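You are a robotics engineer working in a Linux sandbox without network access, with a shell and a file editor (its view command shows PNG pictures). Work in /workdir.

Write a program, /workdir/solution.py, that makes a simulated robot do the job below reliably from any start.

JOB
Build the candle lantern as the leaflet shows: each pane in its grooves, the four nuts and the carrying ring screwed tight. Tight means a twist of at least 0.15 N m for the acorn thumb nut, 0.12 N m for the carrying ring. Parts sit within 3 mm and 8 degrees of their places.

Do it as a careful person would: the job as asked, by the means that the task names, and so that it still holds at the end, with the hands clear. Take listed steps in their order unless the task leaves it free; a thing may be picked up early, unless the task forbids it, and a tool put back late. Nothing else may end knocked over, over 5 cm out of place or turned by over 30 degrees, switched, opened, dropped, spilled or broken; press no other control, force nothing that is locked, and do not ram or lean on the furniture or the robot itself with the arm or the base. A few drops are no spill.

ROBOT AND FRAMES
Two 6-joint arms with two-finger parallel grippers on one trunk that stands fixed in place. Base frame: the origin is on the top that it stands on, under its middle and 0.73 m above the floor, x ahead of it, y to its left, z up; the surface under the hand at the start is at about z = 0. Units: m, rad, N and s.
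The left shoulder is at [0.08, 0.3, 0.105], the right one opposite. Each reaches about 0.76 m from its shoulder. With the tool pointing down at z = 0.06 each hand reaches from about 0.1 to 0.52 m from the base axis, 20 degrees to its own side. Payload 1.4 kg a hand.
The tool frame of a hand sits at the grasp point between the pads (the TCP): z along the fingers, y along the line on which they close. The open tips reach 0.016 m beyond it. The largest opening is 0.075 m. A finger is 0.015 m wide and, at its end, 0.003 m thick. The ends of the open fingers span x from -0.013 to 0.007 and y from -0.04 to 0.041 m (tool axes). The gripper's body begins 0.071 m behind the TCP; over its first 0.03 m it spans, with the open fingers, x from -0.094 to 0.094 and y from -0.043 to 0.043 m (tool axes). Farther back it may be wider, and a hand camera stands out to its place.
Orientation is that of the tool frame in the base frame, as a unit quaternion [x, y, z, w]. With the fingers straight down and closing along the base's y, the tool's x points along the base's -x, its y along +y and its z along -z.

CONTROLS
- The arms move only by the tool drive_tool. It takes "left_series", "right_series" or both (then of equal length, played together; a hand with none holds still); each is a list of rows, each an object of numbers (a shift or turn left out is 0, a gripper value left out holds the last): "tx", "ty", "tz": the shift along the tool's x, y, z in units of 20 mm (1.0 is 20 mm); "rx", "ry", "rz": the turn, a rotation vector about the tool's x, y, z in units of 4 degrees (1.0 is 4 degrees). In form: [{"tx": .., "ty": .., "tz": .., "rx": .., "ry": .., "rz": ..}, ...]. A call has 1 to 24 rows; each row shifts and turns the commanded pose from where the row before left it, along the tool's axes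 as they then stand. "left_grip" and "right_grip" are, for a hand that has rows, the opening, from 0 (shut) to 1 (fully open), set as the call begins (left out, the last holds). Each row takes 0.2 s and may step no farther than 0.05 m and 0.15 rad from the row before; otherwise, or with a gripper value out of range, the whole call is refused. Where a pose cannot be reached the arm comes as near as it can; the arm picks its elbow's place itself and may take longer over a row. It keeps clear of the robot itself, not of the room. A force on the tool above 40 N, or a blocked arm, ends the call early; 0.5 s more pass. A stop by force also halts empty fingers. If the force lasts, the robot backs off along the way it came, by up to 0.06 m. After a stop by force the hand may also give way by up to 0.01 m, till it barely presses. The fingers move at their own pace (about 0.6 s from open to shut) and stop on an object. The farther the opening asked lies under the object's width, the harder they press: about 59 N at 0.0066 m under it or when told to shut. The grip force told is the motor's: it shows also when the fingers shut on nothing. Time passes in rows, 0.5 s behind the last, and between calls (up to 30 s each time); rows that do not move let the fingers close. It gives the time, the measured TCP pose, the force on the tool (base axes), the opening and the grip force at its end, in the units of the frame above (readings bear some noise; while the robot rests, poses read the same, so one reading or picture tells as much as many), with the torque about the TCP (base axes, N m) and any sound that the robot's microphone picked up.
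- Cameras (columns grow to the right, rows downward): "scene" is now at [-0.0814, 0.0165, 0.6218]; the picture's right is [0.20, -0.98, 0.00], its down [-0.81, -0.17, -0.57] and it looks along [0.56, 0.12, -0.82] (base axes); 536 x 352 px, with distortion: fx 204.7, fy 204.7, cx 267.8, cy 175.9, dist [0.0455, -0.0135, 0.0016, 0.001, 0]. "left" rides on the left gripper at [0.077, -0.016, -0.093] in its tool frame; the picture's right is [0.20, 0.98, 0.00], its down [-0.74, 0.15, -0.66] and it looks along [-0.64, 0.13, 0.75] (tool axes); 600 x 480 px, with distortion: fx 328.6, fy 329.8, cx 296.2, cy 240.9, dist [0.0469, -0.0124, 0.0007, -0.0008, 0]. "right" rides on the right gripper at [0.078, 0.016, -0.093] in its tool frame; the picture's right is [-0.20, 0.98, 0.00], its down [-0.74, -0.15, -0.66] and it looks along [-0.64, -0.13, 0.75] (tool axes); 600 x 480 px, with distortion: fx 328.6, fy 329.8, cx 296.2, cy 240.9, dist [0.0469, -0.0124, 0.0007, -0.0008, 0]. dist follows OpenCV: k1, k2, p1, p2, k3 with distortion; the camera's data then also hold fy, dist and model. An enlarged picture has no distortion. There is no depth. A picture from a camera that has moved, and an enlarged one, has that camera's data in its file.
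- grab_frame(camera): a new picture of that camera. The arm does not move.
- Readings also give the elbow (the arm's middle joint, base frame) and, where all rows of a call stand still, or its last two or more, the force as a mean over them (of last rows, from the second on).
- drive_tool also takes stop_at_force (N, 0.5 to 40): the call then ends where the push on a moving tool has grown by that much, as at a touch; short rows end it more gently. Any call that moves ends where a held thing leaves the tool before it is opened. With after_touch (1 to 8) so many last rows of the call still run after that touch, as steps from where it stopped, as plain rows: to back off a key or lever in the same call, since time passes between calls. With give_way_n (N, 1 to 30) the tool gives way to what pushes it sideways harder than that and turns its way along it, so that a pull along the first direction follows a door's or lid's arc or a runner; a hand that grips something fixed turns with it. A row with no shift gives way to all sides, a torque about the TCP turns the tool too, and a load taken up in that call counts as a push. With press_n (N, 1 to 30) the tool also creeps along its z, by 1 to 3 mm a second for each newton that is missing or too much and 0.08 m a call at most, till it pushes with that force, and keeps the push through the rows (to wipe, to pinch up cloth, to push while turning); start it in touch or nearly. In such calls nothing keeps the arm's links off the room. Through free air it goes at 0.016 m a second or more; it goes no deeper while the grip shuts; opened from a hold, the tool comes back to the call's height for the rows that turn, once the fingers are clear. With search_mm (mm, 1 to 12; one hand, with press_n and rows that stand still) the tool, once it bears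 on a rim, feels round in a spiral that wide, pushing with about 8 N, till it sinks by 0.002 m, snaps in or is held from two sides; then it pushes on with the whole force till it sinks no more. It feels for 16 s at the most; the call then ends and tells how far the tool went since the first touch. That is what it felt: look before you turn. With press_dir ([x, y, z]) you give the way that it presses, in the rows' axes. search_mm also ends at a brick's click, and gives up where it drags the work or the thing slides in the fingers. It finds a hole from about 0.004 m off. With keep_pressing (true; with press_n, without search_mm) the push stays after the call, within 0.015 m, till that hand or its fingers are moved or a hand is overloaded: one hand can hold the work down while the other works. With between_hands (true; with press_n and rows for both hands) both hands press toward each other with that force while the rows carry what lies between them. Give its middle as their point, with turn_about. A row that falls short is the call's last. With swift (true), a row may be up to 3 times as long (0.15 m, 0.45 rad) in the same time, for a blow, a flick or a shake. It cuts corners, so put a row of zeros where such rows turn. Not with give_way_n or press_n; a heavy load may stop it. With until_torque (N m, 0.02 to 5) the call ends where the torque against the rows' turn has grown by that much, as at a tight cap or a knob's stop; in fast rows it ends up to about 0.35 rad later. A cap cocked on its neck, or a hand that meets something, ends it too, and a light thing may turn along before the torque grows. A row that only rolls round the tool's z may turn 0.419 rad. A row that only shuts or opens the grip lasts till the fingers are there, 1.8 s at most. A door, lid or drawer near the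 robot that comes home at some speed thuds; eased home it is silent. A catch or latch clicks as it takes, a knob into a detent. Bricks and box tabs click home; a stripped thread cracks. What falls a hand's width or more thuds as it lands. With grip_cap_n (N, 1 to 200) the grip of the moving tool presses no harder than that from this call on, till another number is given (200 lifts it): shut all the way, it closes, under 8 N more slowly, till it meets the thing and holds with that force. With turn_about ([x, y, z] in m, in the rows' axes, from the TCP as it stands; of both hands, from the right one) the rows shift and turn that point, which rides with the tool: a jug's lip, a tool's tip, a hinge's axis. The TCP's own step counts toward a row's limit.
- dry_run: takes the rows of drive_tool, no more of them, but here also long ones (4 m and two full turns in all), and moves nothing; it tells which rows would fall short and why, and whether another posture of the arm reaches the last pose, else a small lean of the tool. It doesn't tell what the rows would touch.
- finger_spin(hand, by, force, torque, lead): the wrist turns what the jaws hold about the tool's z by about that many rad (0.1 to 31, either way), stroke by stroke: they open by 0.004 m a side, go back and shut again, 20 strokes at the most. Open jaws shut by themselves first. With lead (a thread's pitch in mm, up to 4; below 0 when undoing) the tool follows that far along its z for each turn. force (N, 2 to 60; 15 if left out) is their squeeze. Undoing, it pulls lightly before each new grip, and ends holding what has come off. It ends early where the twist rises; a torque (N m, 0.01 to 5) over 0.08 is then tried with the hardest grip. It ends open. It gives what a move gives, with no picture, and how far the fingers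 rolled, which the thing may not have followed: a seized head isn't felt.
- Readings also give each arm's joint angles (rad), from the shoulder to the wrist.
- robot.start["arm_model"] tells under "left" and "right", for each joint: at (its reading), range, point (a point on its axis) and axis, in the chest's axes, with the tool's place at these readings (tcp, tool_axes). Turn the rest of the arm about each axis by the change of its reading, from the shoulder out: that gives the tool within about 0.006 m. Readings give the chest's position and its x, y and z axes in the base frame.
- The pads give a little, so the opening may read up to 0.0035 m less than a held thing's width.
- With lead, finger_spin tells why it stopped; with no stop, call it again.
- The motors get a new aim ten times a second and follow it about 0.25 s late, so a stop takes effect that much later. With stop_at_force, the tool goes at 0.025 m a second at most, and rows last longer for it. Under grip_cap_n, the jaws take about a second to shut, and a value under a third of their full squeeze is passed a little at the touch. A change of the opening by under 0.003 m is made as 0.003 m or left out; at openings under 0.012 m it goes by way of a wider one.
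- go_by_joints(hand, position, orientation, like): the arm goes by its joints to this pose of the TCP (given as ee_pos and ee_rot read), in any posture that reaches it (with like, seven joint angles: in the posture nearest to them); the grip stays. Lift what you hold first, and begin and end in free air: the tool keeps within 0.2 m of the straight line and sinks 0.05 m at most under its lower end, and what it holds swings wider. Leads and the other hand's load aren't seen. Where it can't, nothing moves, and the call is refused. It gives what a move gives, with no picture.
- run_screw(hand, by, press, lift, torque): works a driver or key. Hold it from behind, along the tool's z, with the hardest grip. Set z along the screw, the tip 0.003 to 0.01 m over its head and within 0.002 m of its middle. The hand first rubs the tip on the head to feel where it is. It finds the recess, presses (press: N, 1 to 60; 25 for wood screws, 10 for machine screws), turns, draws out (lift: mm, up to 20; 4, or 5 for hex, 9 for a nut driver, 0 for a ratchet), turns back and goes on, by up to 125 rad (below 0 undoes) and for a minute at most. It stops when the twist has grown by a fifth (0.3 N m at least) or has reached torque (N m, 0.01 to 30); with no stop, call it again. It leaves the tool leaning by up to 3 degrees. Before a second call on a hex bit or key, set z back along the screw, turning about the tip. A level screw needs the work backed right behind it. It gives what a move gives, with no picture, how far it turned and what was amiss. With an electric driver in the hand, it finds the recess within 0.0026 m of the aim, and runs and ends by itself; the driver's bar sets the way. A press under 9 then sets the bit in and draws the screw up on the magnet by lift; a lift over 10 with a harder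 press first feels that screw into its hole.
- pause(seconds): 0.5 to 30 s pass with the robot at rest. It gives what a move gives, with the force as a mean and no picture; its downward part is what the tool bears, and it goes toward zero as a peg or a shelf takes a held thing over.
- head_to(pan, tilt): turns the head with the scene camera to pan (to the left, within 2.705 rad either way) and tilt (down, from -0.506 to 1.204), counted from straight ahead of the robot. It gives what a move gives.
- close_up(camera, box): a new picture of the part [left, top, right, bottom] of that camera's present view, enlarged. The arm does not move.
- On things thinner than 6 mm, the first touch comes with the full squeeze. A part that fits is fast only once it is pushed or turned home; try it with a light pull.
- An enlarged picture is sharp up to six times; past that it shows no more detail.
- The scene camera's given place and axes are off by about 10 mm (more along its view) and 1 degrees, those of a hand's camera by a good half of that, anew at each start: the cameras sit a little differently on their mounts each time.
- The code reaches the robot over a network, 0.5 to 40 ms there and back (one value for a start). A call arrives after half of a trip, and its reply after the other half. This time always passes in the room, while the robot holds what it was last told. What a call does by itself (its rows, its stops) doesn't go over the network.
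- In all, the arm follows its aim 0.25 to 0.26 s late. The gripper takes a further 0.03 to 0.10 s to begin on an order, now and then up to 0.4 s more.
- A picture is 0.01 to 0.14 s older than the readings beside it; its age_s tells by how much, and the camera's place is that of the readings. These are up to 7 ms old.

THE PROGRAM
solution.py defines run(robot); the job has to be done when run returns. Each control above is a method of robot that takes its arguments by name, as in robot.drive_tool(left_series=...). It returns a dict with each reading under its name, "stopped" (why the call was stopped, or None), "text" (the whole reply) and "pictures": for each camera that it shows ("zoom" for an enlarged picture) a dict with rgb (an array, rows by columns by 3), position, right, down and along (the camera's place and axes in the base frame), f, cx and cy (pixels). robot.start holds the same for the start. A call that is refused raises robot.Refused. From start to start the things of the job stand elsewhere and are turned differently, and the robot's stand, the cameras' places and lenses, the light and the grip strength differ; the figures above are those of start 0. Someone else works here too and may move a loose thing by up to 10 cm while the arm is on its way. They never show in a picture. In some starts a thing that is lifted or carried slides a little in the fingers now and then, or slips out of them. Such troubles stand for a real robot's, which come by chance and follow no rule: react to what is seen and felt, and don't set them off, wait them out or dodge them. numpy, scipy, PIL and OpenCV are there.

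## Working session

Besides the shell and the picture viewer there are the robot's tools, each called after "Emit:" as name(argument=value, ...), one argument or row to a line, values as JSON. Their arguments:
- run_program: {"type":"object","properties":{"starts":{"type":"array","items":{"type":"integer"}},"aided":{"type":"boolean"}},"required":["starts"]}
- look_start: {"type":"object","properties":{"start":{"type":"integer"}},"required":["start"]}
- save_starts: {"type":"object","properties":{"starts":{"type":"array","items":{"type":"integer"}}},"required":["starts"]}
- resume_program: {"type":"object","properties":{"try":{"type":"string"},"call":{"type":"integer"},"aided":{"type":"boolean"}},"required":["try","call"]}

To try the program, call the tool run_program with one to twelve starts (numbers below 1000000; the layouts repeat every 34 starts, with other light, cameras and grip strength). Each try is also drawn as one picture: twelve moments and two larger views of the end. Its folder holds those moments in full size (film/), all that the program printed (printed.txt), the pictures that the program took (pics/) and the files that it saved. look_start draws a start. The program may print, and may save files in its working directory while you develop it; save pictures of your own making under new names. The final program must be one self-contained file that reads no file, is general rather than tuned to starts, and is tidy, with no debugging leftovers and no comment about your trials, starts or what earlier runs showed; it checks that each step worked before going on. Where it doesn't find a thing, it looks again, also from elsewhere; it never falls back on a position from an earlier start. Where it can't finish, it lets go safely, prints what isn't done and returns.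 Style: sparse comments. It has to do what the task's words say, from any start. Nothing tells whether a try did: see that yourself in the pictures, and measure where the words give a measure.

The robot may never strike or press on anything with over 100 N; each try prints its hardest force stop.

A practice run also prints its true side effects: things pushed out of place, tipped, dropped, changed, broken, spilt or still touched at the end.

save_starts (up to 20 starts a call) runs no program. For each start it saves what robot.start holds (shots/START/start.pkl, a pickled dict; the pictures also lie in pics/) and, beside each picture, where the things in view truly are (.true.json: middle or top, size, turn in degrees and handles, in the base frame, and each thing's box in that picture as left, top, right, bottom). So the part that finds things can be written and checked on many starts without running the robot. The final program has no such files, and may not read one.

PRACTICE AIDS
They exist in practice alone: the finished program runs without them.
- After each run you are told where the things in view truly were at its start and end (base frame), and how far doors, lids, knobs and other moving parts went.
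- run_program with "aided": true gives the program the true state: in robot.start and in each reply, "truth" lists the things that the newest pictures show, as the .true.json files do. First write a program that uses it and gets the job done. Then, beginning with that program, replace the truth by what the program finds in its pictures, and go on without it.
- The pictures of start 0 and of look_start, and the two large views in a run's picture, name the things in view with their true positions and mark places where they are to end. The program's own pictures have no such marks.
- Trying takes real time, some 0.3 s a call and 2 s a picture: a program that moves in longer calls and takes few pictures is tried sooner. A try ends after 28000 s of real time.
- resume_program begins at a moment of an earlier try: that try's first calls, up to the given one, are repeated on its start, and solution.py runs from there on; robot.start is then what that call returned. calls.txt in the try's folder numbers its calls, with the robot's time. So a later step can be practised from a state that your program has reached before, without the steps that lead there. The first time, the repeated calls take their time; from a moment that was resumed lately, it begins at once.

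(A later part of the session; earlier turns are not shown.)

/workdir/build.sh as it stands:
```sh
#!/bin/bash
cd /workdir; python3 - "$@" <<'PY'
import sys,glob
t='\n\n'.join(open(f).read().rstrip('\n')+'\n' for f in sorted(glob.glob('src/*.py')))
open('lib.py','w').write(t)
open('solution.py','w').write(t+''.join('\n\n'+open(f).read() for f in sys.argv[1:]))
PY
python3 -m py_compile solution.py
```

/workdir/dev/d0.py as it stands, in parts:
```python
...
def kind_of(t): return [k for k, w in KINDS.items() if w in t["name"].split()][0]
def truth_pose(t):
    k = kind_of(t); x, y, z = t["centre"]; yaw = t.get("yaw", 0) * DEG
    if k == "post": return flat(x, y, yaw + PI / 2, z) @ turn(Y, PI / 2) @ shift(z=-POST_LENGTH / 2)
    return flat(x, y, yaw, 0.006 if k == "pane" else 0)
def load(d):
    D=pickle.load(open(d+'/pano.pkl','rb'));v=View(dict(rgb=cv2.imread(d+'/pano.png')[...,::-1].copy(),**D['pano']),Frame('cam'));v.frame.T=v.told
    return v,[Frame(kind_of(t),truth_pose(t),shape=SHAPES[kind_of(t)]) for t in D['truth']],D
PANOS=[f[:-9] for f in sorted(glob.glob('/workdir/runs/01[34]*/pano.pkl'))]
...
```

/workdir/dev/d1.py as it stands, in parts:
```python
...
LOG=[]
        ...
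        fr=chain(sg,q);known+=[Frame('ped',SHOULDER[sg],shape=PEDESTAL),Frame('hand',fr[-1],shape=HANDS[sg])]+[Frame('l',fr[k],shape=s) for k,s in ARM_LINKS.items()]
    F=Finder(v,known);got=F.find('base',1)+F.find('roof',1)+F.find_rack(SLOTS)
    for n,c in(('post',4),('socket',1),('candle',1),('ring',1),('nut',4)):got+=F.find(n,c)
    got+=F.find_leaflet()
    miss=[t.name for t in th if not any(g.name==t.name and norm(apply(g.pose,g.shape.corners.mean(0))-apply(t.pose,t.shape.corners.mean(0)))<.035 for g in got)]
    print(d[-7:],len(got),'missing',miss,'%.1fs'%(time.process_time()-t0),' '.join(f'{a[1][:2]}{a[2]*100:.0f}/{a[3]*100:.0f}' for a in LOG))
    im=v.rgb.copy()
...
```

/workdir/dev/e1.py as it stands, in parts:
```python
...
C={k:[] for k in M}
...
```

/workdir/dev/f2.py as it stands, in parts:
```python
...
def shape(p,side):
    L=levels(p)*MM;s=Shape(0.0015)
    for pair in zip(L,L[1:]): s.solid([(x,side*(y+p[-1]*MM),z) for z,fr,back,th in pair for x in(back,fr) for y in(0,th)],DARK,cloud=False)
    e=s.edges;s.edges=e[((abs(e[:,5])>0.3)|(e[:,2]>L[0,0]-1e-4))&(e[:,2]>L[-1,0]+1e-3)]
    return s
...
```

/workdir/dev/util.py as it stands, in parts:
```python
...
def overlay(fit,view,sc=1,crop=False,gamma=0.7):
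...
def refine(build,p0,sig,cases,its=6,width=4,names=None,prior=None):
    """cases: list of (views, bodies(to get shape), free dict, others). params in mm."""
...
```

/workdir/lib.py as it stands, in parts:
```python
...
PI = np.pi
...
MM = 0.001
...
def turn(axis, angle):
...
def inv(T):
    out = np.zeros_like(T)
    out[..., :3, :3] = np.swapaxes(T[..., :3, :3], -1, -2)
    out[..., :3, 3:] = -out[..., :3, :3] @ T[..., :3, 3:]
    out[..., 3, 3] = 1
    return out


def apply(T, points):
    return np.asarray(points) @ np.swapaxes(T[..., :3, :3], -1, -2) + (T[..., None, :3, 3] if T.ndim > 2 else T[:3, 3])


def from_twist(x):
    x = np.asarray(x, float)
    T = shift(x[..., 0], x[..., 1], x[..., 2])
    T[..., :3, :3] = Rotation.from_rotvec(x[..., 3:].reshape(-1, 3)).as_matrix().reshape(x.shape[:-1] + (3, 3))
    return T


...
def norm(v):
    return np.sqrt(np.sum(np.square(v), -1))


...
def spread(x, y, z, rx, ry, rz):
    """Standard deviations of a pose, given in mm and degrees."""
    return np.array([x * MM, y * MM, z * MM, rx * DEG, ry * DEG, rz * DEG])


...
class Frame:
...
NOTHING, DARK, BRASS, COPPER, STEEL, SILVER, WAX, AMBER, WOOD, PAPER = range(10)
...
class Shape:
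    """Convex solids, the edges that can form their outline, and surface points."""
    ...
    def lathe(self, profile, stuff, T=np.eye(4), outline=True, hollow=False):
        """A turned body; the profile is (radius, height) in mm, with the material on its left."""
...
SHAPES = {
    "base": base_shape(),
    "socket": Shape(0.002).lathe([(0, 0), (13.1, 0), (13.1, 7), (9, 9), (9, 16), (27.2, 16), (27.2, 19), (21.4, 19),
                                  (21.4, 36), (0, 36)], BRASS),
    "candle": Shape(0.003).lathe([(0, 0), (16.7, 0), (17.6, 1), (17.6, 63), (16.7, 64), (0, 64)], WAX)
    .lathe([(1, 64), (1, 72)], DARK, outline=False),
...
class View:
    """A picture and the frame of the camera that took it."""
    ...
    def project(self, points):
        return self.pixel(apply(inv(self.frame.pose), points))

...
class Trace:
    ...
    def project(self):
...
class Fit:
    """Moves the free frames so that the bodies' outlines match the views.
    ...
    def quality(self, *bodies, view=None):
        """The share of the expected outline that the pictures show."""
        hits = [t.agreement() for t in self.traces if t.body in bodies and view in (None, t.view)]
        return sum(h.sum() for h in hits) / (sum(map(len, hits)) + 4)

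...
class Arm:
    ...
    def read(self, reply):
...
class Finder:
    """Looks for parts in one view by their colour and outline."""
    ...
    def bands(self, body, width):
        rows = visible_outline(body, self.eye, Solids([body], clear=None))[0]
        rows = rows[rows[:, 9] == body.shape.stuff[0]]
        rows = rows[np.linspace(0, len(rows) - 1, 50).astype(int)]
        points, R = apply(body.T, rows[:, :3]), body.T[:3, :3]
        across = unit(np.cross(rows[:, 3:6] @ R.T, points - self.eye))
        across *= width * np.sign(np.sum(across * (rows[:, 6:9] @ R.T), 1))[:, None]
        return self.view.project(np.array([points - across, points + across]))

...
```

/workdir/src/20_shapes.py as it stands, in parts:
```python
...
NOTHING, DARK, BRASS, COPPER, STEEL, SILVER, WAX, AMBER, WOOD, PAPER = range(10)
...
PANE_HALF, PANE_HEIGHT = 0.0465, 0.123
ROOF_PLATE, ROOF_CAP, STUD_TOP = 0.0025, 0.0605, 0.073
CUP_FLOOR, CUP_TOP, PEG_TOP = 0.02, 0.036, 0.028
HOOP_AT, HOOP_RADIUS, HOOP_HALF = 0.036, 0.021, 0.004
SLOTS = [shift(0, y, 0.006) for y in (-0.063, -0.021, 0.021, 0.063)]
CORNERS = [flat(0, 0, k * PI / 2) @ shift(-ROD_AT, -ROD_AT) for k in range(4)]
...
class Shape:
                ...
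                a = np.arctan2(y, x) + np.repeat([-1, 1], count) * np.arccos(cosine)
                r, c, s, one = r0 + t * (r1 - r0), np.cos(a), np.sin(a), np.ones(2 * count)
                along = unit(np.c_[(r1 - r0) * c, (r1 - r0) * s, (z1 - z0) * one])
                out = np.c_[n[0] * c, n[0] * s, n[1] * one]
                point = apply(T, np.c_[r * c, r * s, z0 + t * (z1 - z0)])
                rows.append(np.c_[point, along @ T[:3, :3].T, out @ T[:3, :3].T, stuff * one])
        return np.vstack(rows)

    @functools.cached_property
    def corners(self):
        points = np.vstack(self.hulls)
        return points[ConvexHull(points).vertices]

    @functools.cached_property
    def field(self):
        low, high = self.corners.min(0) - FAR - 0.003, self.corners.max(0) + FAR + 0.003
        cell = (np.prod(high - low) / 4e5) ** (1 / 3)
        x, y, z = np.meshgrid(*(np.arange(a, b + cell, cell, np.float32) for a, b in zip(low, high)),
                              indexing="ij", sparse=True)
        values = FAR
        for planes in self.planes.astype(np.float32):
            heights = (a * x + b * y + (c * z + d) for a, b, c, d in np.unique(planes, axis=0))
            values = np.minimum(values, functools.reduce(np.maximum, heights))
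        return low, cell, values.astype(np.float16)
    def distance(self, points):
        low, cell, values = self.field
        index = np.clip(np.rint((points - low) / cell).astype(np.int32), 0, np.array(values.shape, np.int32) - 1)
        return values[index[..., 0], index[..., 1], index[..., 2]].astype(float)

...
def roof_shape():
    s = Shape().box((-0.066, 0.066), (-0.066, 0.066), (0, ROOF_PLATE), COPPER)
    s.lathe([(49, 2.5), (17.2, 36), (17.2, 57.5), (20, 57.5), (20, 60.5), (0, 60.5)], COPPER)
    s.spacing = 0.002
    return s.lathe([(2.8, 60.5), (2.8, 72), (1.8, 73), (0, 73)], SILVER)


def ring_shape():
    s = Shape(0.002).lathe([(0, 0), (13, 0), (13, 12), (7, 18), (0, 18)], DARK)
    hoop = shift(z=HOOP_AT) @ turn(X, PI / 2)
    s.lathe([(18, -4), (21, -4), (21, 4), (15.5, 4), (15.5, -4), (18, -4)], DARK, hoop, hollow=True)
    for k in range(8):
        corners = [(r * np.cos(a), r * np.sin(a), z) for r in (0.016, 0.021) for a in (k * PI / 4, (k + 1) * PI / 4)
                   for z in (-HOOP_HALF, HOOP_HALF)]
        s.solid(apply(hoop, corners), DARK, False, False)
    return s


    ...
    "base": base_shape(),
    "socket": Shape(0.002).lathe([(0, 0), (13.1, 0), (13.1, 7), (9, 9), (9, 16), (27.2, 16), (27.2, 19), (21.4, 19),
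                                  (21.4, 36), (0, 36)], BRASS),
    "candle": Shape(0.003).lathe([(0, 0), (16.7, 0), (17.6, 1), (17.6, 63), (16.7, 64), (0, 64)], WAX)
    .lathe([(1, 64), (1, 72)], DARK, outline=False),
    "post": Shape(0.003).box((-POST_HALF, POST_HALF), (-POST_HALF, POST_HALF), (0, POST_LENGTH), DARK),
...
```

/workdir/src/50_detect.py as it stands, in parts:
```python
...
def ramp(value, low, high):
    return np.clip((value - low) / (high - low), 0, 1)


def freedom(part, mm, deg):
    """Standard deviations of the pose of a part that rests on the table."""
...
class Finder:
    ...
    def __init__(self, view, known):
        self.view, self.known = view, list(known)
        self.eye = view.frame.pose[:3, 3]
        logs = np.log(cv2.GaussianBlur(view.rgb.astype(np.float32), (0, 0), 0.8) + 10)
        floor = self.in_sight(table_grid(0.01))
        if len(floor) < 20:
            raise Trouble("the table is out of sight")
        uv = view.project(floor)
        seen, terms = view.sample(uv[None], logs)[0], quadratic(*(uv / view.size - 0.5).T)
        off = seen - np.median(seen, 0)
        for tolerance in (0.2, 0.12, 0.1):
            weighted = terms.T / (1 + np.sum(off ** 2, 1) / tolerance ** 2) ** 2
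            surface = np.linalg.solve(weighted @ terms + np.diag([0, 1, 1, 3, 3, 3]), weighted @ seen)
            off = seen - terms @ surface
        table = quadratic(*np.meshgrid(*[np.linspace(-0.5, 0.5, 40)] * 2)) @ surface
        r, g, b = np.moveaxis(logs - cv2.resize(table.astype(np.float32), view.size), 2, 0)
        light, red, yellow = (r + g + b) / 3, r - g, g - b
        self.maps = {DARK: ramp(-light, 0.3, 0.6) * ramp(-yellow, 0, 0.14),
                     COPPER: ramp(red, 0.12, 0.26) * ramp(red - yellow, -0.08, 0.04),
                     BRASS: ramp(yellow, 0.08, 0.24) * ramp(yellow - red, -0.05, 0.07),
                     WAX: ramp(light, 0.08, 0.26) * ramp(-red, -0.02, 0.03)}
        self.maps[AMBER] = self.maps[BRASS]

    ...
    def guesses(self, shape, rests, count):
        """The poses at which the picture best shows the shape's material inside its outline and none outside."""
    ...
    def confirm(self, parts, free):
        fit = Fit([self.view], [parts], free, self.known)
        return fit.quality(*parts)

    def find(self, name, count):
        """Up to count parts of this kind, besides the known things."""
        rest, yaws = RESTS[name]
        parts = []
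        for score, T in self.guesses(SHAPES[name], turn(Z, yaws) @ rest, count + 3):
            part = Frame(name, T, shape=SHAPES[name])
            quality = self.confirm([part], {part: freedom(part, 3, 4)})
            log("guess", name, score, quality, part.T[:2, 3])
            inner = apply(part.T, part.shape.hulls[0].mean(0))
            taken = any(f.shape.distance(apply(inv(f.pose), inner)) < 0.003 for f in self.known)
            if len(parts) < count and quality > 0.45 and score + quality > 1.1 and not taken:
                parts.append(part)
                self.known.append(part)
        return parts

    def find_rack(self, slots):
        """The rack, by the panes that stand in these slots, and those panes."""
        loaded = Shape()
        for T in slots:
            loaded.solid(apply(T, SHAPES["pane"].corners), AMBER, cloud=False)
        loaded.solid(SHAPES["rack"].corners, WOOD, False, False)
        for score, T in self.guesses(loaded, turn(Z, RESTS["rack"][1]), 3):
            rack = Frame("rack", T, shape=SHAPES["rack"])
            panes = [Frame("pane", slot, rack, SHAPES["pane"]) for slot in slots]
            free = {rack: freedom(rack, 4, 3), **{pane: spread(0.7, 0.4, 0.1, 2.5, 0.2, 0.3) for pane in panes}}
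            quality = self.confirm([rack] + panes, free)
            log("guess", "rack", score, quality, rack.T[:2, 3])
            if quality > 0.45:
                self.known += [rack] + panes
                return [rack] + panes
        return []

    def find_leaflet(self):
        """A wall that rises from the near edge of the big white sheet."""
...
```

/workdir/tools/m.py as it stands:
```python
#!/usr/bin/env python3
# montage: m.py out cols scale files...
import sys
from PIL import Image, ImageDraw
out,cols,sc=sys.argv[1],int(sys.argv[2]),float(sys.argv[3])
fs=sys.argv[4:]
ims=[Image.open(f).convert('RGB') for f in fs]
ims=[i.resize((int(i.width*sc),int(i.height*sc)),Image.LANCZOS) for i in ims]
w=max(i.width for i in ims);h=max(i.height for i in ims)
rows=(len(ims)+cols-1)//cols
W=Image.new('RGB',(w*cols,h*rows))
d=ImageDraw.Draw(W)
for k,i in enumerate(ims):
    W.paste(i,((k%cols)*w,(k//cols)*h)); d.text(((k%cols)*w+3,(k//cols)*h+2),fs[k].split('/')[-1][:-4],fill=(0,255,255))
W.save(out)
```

```bash
cd /workdir && python3 tools/m.py /tmp/a.png 4 0.75 $(ls runs/007_start6/pics/*zoom.png | head -12)
```

```text
(no output)
```

View /tmp/a.png

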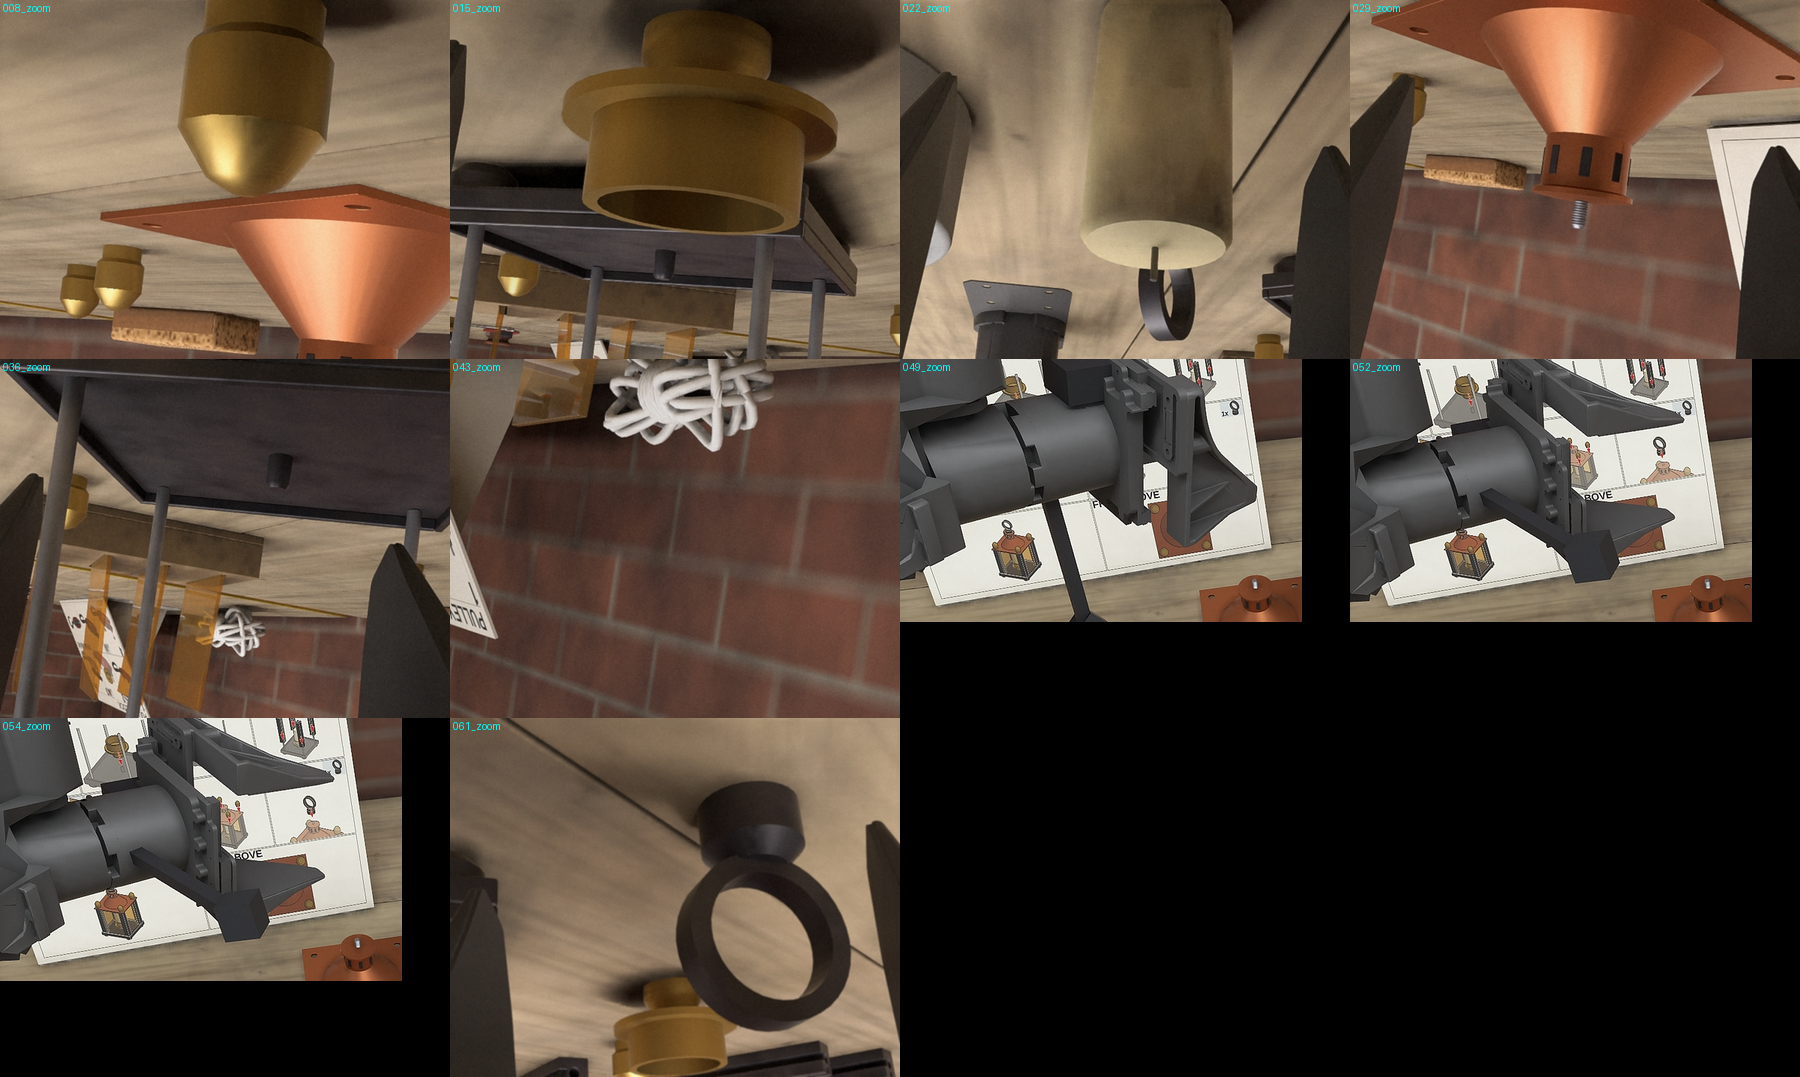

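```bash
cd /workdir/dev && cat > e2.py <<'EOF'
import sys;sys.argv=sys.argv[:1]
from e1 import *
import json
L,S=pickle.load(open('/workdir/runs/007_start6/log.pkl','rb'))
def side(n,kind):
    j=json.load(open(f'/workdir/runs/007_start6/pics/{n}_zoom.json'));j['rgb']=cv2.imread(f'/workdir/runs/007_start6/pics/{n}_zoom.png')[...,::-1].copy()
    v=View(j,Frame('c'));v.frame.T=v.told
    t=[Frame(kind,truth_pose(t),shape=SHAPES[kind]) for t in S['truth'] if kind_of(t)==kind][0]
    return v,t
def sock(p):
    rc,z0,z1,rb,top=p
    return Shape(0.0015).lathe([(0,0),(rb,0),(rb,z0),(27,z0),(27,z1),(rc,z1),(rc,top),(0,top)],BRASS)
for kind,n,b,p0,sig in(('socket','015',sock,[21.2,18,21,13,36],[2,3,3,1,.3]),('candle','022',cand,[17.3,64],[1,.2])):
    v,t=side(n,kind);t.shape=b(np.array(p0,float))
    f=Fit([v],[[t]],{v.frame:spread(8,8,8,3,3,3)});print(f.quality(t))
    p,fs=refine(b,p0,sig,[([v],[t],{v.frame:spread(3,3,3,1.5,1.5,1.5)},[])]*4+(C[kind] if kind=='socket' else []),its=6,width=6)
    Image.fromarray(overlay(fs[0],v)).save(f'/tmp/{kind}.png')
EOF
python3 e2.py | grep -v '^[0-4] '; python3 ../tools/m.py /tmp/a.png 2 1 /tmp/socket.png /tmp/candle.png
```

```text
0.47928994082840237
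5 0.94 0.83 [20.7  17.49 19.24 12.83 35.31]
sd [0.04 0.08 0.09 0.05 0.09]
0.7536231884057971
5 0.74 0.74 [17.65 63.98]
sd [0.08 0.19]
```

View /tmp/a.png

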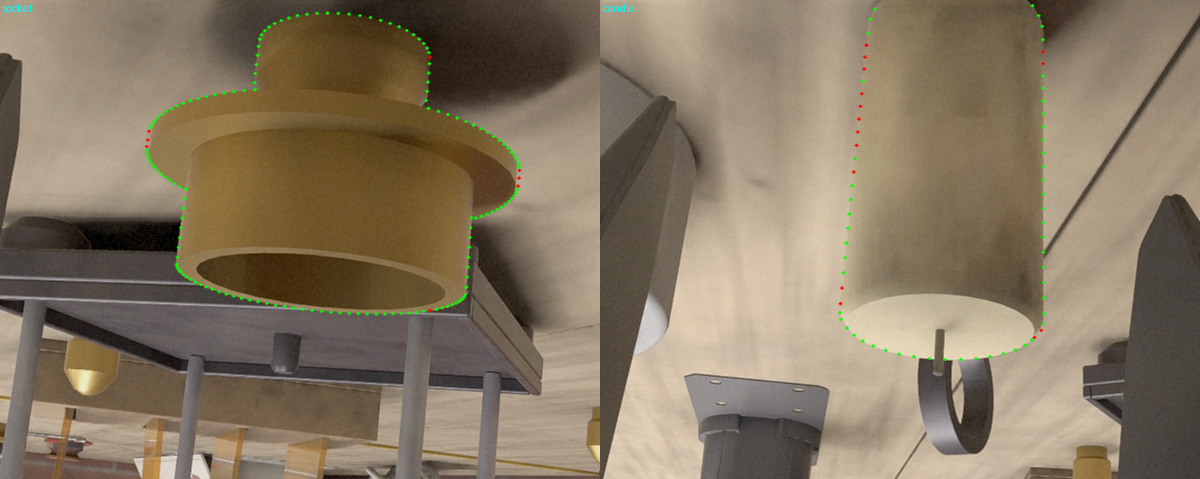

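```bash
cd /workdir/dev && cat > e3.py <<'EOF'
import sys;sys.argv=sys.argv[:1]
from e1 import *
import json
from scipy.optimize import least_squares
j=json.load(open(f'/workdir/runs/007_start6/pics/015_zoom.json'));j['rgb']=cv2.imread(f'/workdir/runs/007_start6/pics/015_zoom.png')[...,::-1].copy()
v=View(j,Frame('c'));v.frame.T=v.told
L,S=pickle.load(open('/workdir/runs/007_start6/log.pkl','rb'))
T=[truth_pose(t) for t in S['truth'] if kind_of(t)=='socket'][0]
# hand-picked points on circles: foot bottom, flange low, flange high, cup foot, cup top outer, cup top inner
P=dict(foot=[(259,33),(280,17),(330,13),(380,20),(420,38),(429,52)],lo=[(149,128),(180,105),(240,92),(320,90),(400,99),(470,123),(515,160)],hi=[(147,150),(185,125),(250,113),(320,112),(400,121),(470,145),(518,182),(500,210),(475,217),(160,175)],cf=[(192,158),(240,134),(320,128),(400,139),(460,168)],top=[(177,265),(215,249),(300,245),(400,259),(466,291),(430,311),(350,312),(250,303),(195,285)],inn=[(196,268),(240,255),(310,253),(390,266),(446,292),(400,309),(300,305),(220,286)])
a=np.linspace(0,2*PI,1500)
def res(x):
    v.frame.T=v.told@from_twist(x[:6]*spread(1,1,1,1,1,1));rb,z0,z1,rc,ri=x[6:];o=[]
    for k,(r,z) in dict(foot=(rb,0),lo=(27,z0),hi=(27,z1),cf=(rc,z1),top=(rc,36),inn=(ri,36)).items():
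        o+=list(cdist(P[k],v.project(apply(T,np.c_[r*np.cos(a),r*np.sin(a),z+0*a]*MM))).min(1))
    return np.r_[o,x[:6]/[10,10,10,3,3,3]]
r=least_squares(res,[0,0,0,0,0,0,13,17,20,21,18.5],loss='soft_l1');print(r.x,np.std(r.fun))
EOF
python3 e3.py
```

```text
[-1.18  9.74  2.49 -0.44 -1.44  2.64 13.13 17.28 20.19 20.89 18.02] 0.7400640012668181
```

```bash
cd /workdir && python3 - <<'EOF'
s=open('src/20_shapes.py').read()
a=s.index('    "socket": Shape');b=s.index('    .lathe([(1, 64)')
s=s[:a]+'''    "socket": Shape(0.002).lathe([(0, 0), (13, 0), (13, 17), (27, 17), (27, 20), (21, 20), (21, 36), (0, 36)], BRASS),
    "candle": Shape(0.003).lathe([(0, 0), (15.6, 0), (17.4, 2), (17.4, 62), (15.6, 64), (0, 64)], WAX)
'''+s[b:]
s=s.replace("ROOF_PLATE, ROOF_CAP, STUD_TOP = 0.0025, 0.0605, 0.073","ROOF_PLATE, ROOF_CAP, STUD_TOP = 0.003, 0.061, 0.073")
s=s.replace("[(49, 2.5), (17.2, 36), (17.2, 57.5), (20, 57.5), (20, 60.5), (0, 60.5)]","[(49, 3), (17.2, 36), (17.2, 58), (20, 58), (20, 61), (0, 61)]").replace("[(2.8, 60.5), (2.8, 72)","[(2.8, 61), (2.8, 72)")
s=s.replace("0.036, 0.021, 0.004\n","0.036, 0.021, 0.0045\n").replace("[(18, -4), (21, -4), (21, 4), (15.5, 4), (15.5, -4), (18, -4)]","[(18, -4.5), (21, -4.5), (21, 4.5), (15.5, 4.5), (15.5, -4.5), (18, -4.5)]")
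open('src/20_shapes.py','w').write(s)
s=open('src/50_detect.py').read()
s=s.replace("DARK: ramp(-light, 0.3, 0.6) * ramp(-yellow, 0, 0.14)","DARK: ramp(-light, 0, 0.35) * ramp(-yellow, 0.02, 0.11)")
s=s.replace("WAX: ramp(light, 0.08, 0.26) * ramp(-red, -0.02, 0.03)","WAX: ramp(light - 2 * red, 0.1, 0.3) * ramp(-red, -0.02, 0.03)")
a=s.index("        parts = []\n");b=s.index("    def find_rack")
s=s[:a]+'''        rated = []
        for score, T in self.guesses(SHAPES[name], turn(Z, yaws) @ rest, count + 3):
            part = Frame(name, T, shape=SHAPES[name])
            quality = self.confirm([part], {part: freedom(part, 3, 4)})
            log("guess", name, score, quality, part.T[:2, 3])
            if quality > 0.5 and score + quality > 1.15:
                rated.append((score + quality, part))
        parts = []
        for _, part in sorted(rated, key=lambda item: -item[0]):
            inner = apply(part.T, part.shape.hulls[0].mean(0))
            if len(parts) < count and all(f.shape.distance(apply(inv(f.pose), inner)) > 0.003 for f in self.known):
                parts.append(part)
                self.known.append(part)
        return parts

'''+s[b:]
open('src/50_detect.py','w').write(s)
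s=open('dev/d1.py').read()
s=s.replace("got=F.find('base',1)","got=F.find_leaflet()+F.find('base',1)").replace("    got+=F.find_leaflet()\n","").replace(" for a in LOG))"," for a in LOG if a[2]+a[3]>.85))")
open('dev/d1.py','w').write(s)
EOF
./build.sh; cd dev;  python3 d1.py
```

```text
start11 19 missing [] 11.6s ba96/90 ro93/93 ra54/33 ra53/73 po95/96 po91/95 po87/96 po84/96 po63/78 po58/77 po58/63 so100/95 ca69/64 ri52/97 nu100/93 nu99/94 nu98/95 nu95/95
start14 19 missing [] 8.6s ba93/93 ro96/94 ro37/52 ra69/88 po86/95 po77/95 po76/94 po75/94 po65/57 po65/75 po61/50 so97/85 ca61/57 ca31/61 ri62/95 nu100/96 nu99/95 nu98/96 nu96/96
_start3 19 missing [] 10.6s ba95/90 ro84/93 ra86/72 po92/95 po90/96 po79/95 po72/96 po60/80 po59/33 po58/70 so98/89 ca53/70 ca43/84 ca35/51 ri47/96 nu99/96 nu97/95 nu97/96 nu95/94
_start5 19 missing [] 10.9s ba88/92 ba36/52 ro97/91 ra75/74 po90/96 po89/95 po72/96 po71/95 po67/77 po58/83 po58/80 so100/93 ca68/91 ri52/93 nu100/96 nu99/92 nu99/94 nu94/96
_start0 18 missing ['candle'] 10.8s ba95/90 ro95/93 ra89/77 po90/95 po83/96 po82/96 po81/87 po65/62 po63/59 po61/59 so97/87 ca50/58 ri55/96 nu99/96 nu97/94 nu96/90 nu96/93 nu51/39
start10 18 missing ['candle'] 10.7s ba93/92 ba40/47 ro98/95 ro46/41 ro40/51 ra92/65 po91/96 po85/95 po84/96 po76/95 po60/69 po60/58 po59/59 so100/86 ca53/42 ca30/71 ri56/96 nu99/95 nu98/94 nu97/93 nu95/93
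start13 18 missing ['candle'] 9.9s ba92/87 ro82/89 ra83/65 po87/95 po87/95 po86/95 po77/95 po62/63 po60/58 po59/54 so98/93 ca61/54 ri58/89 nu99/94 nu99/96 nu99/95 nu96/95
start16 18 missing ['candle'] 9.2s ba84/90 ro100/94 ro46/43 ra80/73 po98/95 po96/92 po90/95 po84/95 po67/68 po55/67 po44/52 so96/94 ca51/55 ri55/96 nu100/91 nu99/73 nu97/96 nu93/96
start17 17 missing ['candle', 'nut'] 12.2s ba97/90 ro94/90 ra80/62 po92/96 po87/85 po79/95 po78/96 po67/69 po56/59 po55/53 so98/89 ca42/44 ri50/96 nu100/93 nu97/95 nu95/93
start18 18 missing ['candle'] 10.3s ba88/93 ro83/93 ra84/68 po87/96 po76/96 po75/95 po73/96 po64/64 po58/57 po57/68 so92/86 ri54/96 nu99/95 nu99/96 nu98/96 nu96/93
_start2 19 missing [] 10.8s ba83/86 ro65/90 ra75/63 po92/96 po91/95 po82/96 po81/96 po61/68 po54/70 po51/59 so98/73 ca64/80 ri57/64 nu100/96 nu100/96 nu99/95 nu94/96
_start4 19 missing [] 10.9s ba88/85 ro96/93 ra85/76 po89/96 po86/96 po83/95 po69/96 po68/68 po67/72 po66/62 so97/95 ca61/75 ri45/95 nu100/95 nu99/96 nu98/92 nu98/94
_start7 19 missing [] 10.1s ba76/89 ro87/90 ra82/74 po96/96 po91/95 po82/96 po80/95 po64/67 po57/33 po55/58 so95/96 ca60/82 ca32/63 ri50/97 nu100/96 nu100/94 nu97/92 nu95/94
_start9 18 missing ['candle'] 11.9s ba84/89 ro90/92 ra75/73 po91/95 po89/95 po87/96 po79/96 po66/74 po65/66 po63/61 so99/92 ca46/49 ri51/94 nu99/94 nu99/96 nu97/92 nu96/94
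```

```bash
cd /workdir && python3 - <<'EOF'
s=open('src/50_detect.py').read()
s=s.replace('''        rows = rows[np.linspace(0, len(rows) - 1, 50)''','''        if body.shape.stuff[0] == WAX:  # in the shade it looks like the table
            height = apply(body.T, rows[:, :3])[:, 2]
            rows = rows[height > 0.45 * height.max()]
        rows = rows[np.linspace(0, len(rows) - 1, 50)''')
s=s.replace("part.T[:2, 3])","part.T[:2, 3], T[:2, 3])")
open('src/50_detect.py','w').write(s)
EOF
./build.sh; cd dev; cat > d3.py <<'EOF'
from d0 import *
import lib,sys
LOG=[];lib.log=lambda *a,**k:LOG.append(a)
ims=[]
for d in PANOS:
    v,th,D=load(d);Fit([v],[[t for t in th if t.name in('base','post','roof')]],{v.frame:spread(6,6,12,.8,.8,.8)});t=[t for t in th if t.name=='candle'][0]
    F=Finder(v,[x for x in th if x is not t]);F.find_leaflet();LOG.clear();g=F.find('candle',1)
    print(d[-7:],len(g),[(round(float(a[2]),2),round(float(a[3]),2),((a[4]-t.T[:2,3])*1000).round().tolist(),((a[5]-t.T[:2,3])*1000).round().tolist()) for a in LOG if norm(a[5]-t.T[:2,3])<.02])
EOF
python3 d3.py
```

```text
start11 1 [(0.99, 0.93, [-0.0, 0.0], [1.0, -1.0])]
start14 1 [(0.98, 0.8, [-0.0, -0.0], [0.0, 2.0])]
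_start3 1 [(0.55, 0.65, [10.0, 1.0], [6.0, 1.0])]
_start5 1 [(1.0, 0.91, [-1.0, -1.0], [-1.0, -2.0])]
_start0 1 [(0.53, 0.86, [0.0, 0.0], [5.0, 4.0])]
start10 1 [(0.79, 0.9, [-0.0, -0.0], [3.0, -1.0])]
start13 1 [(0.94, 0.84, [-0.0, -0.0], [2.0, 1.0])]
start16 1 [(0.74, 0.65, [5.0, 2.0], [1.0, 1.0])]
start17 1 [(0.47, 0.86, [0.0, -1.0], [9.0, -9.0])]
start18 0 []
_start2 1 [(0.99, 0.82, [-0.0, 0.0], [2.0, -1.0])]
_start4 1 [(1.0, 0.75, [0.0, 0.0], [2.0, -0.0])]
_start7 1 [(0.98, 0.83, [0.0, 1.0], [1.0, 1.0])]
_start9 1 [(0.54, 0.9, [1.0, -1.0], [8.0, -6.0])]
```

```bash
cd /workdir && python3 - <<'EOF'
s=open('src/20_shapes.py').read()
s=s.replace('''    @functools.cached_property
    def field(self):''','''    @functools.cached_property
    def core(self):
        """The middle of the largest solid of the main material."""
        main = [hull for hull, stuff in zip(self.hulls, self.stuff) if stuff == self.stuff[0]]
        return max(main, key=lambda hull: ConvexHull(hull).volume).mean(0)

    @functools.cached_property
    def field(self):''')
open('src/20_shapes.py','w').write(s)
s=open('src/50_detect.py').read()
s=s.replace("shape.hulls[0].mean(0)","shape.core")
open('src/50_detect.py','w').write(s)
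EOF
./build.sh; cd dev; python3 d3.py | awk '{printf "%s %s %s %s | ", $1,$2,$3,$4}'; echo; CAL=0 python3 d1.py | cut -c1-230
```

```text
start11 1 [(0.98, 0.93, | start14 1 [(0.96, 0.78, | _start3 1 [(0.82, 0.82, | _start5 1 [(1.0, 0.91, | _start0 1 [(0.94, 0.88, | start10 1 [(0.91, 0.89, | start13 1 [(0.95, 0.84, | start16 1 [(0.82, 0.73, | start17 1 [(0.87, 0.82, | start18 1 [(0.8, 0.74, | _start2 1 [(0.98, 0.82, | _start4 1 [(1.0, 0.75, | _start7 1 [(0.98, 0.83, | _start9 1 [(0.87, 0.92, | 
start11 19 missing [] 11.9s ba96/83 ro98/78 ra57/41 ra52/72 po95/96 po89/96 po85/96 po83/96 po63/65 po59/82 po58/74 so91/95 ca99/92 ri56/96 nu100/94 nu99/93 nu98/93 nu97/95
start14 19 missing [] 11.7s ba87/79 ro95/94 ro42/44 ra70/83 po82/88 po81/92 po73/93 po68/85 po67/40 po65/74 po64/55 so95/79 ca94/78 ri56/96 nu99/96 nu97/96 nu97/96 nu96/96
_start3 18 missing ['roof'] 11.5s ba93/70 ro80/49 ra69/54 po79/85 po75/84 po72/84 po68/85 po59/63 po52/68 po52/65 so96/66 ca77/83 ri45/95 nu98/95 nu97/90 nu95/96 nu94/95
_start5 19 missing [] 12.5s ba76/62 ba39/51 ro95/59 ra68/61 po83/83 po82/85 po72/70 po67/84 po65/55 po63/87 po58/78 so97/69 ca98/91 ri56/93 nu99/96 nu98/94 nu94/93 nu93/96
_start0 19 missing [] 11.6s ba94/86 ba37/49 ro94/92 ro43/43 ro43/43 ra88/65 po97/92 po95/94 po89/96 po84/87 po70/71 po64/66 po55/78 so92/85 ca88/88 ri55/96 nu98/95 nu97/96 nu96/92 nu85/94 nu52/46
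start10 19 missing [] 12.4s ba92/68 ro98/78 ro45/49 ra89/64 po88/93 po79/85 po78/85 po77/85 po60/62 po60/78 po57/80 so96/66 ca91/90 ri56/96 nu100/95 nu99/93 nu99/95 nu99/95
start13 19 missing [] 11.6s ba81/79 ro91/57 ra77/64 po90/89 po89/96 po84/93 po82/93 po62/65 po60/62 po57/59 so95/91 ca91/76 ri61/89 nu100/94 nu99/94 nu98/92 nu98/96
start16 19 missing [] 10.2s ba98/79 ro97/59 ra88/68 po95/91 po92/95 po92/92 po89/93 po54/65 po44/47 po44/46 so81/74 ca82/77 ri58/96 nu100/96 nu99/82 nu99/96 nu98/96
start17 18 missing ['nut'] 12.2s ba98/85 ro93/88 ra84/59 po90/87 po86/96 po80/96 po78/96 po53/61 po50/42 po50/50 so97/93 ca84/80 ri53/96 ri34/53 nu100/91 nu99/92 nu99/95
start18 19 missing [] 10.8s ba92/84 ro89/92 ra87/68 po92/96 po86/96 po79/96 po75/96 po65/65 po62/73 po52/55 so94/92 ca81/74 ri57/96 nu99/96 nu98/96 nu97/95 nu91/94
_start2 19 missing [] 11.9s ba96/88 ro68/85 ra72/42 ra72/58 po87/90 po86/85 po84/85 po82/95 po63/63 po60/68 po60/69 so98/67 ca96/85 ca38/49 ri51/94 nu99/96 nu99/96 nu97/96 nu90/96
_start4 19 missing [] 12.2s ba84/80 ro95/75 ra78/72 po96/96 po92/93 po91/92 po88/93 po75/73 po61/77 po58/76 so96/95 ca99/77 ri46/96 nu100/95 nu98/89 nu95/96 nu94/94
_start7 19 missing [] 11.7s ba75/66 ba38/55 ro91/51 ra81/63 po95/87 po90/88 po89/87 po87/92 po62/66 po62/64 po56/65 so95/96 ca96/83 ri58/97 nu100/96 nu99/92 nu98/91 nu98/93
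_start9 19 missing [] 12.5s ba96/82 ba50/44 ro98/88 ro36/56 ra75/74 po91/95 po89/95 po86/96 po86/96 po67/67 po64/61 po64/65 so97/78 ca88/93 ca34/69 ri53/95 nu100/94 nu99/95 nu99/91 nu98/96
```

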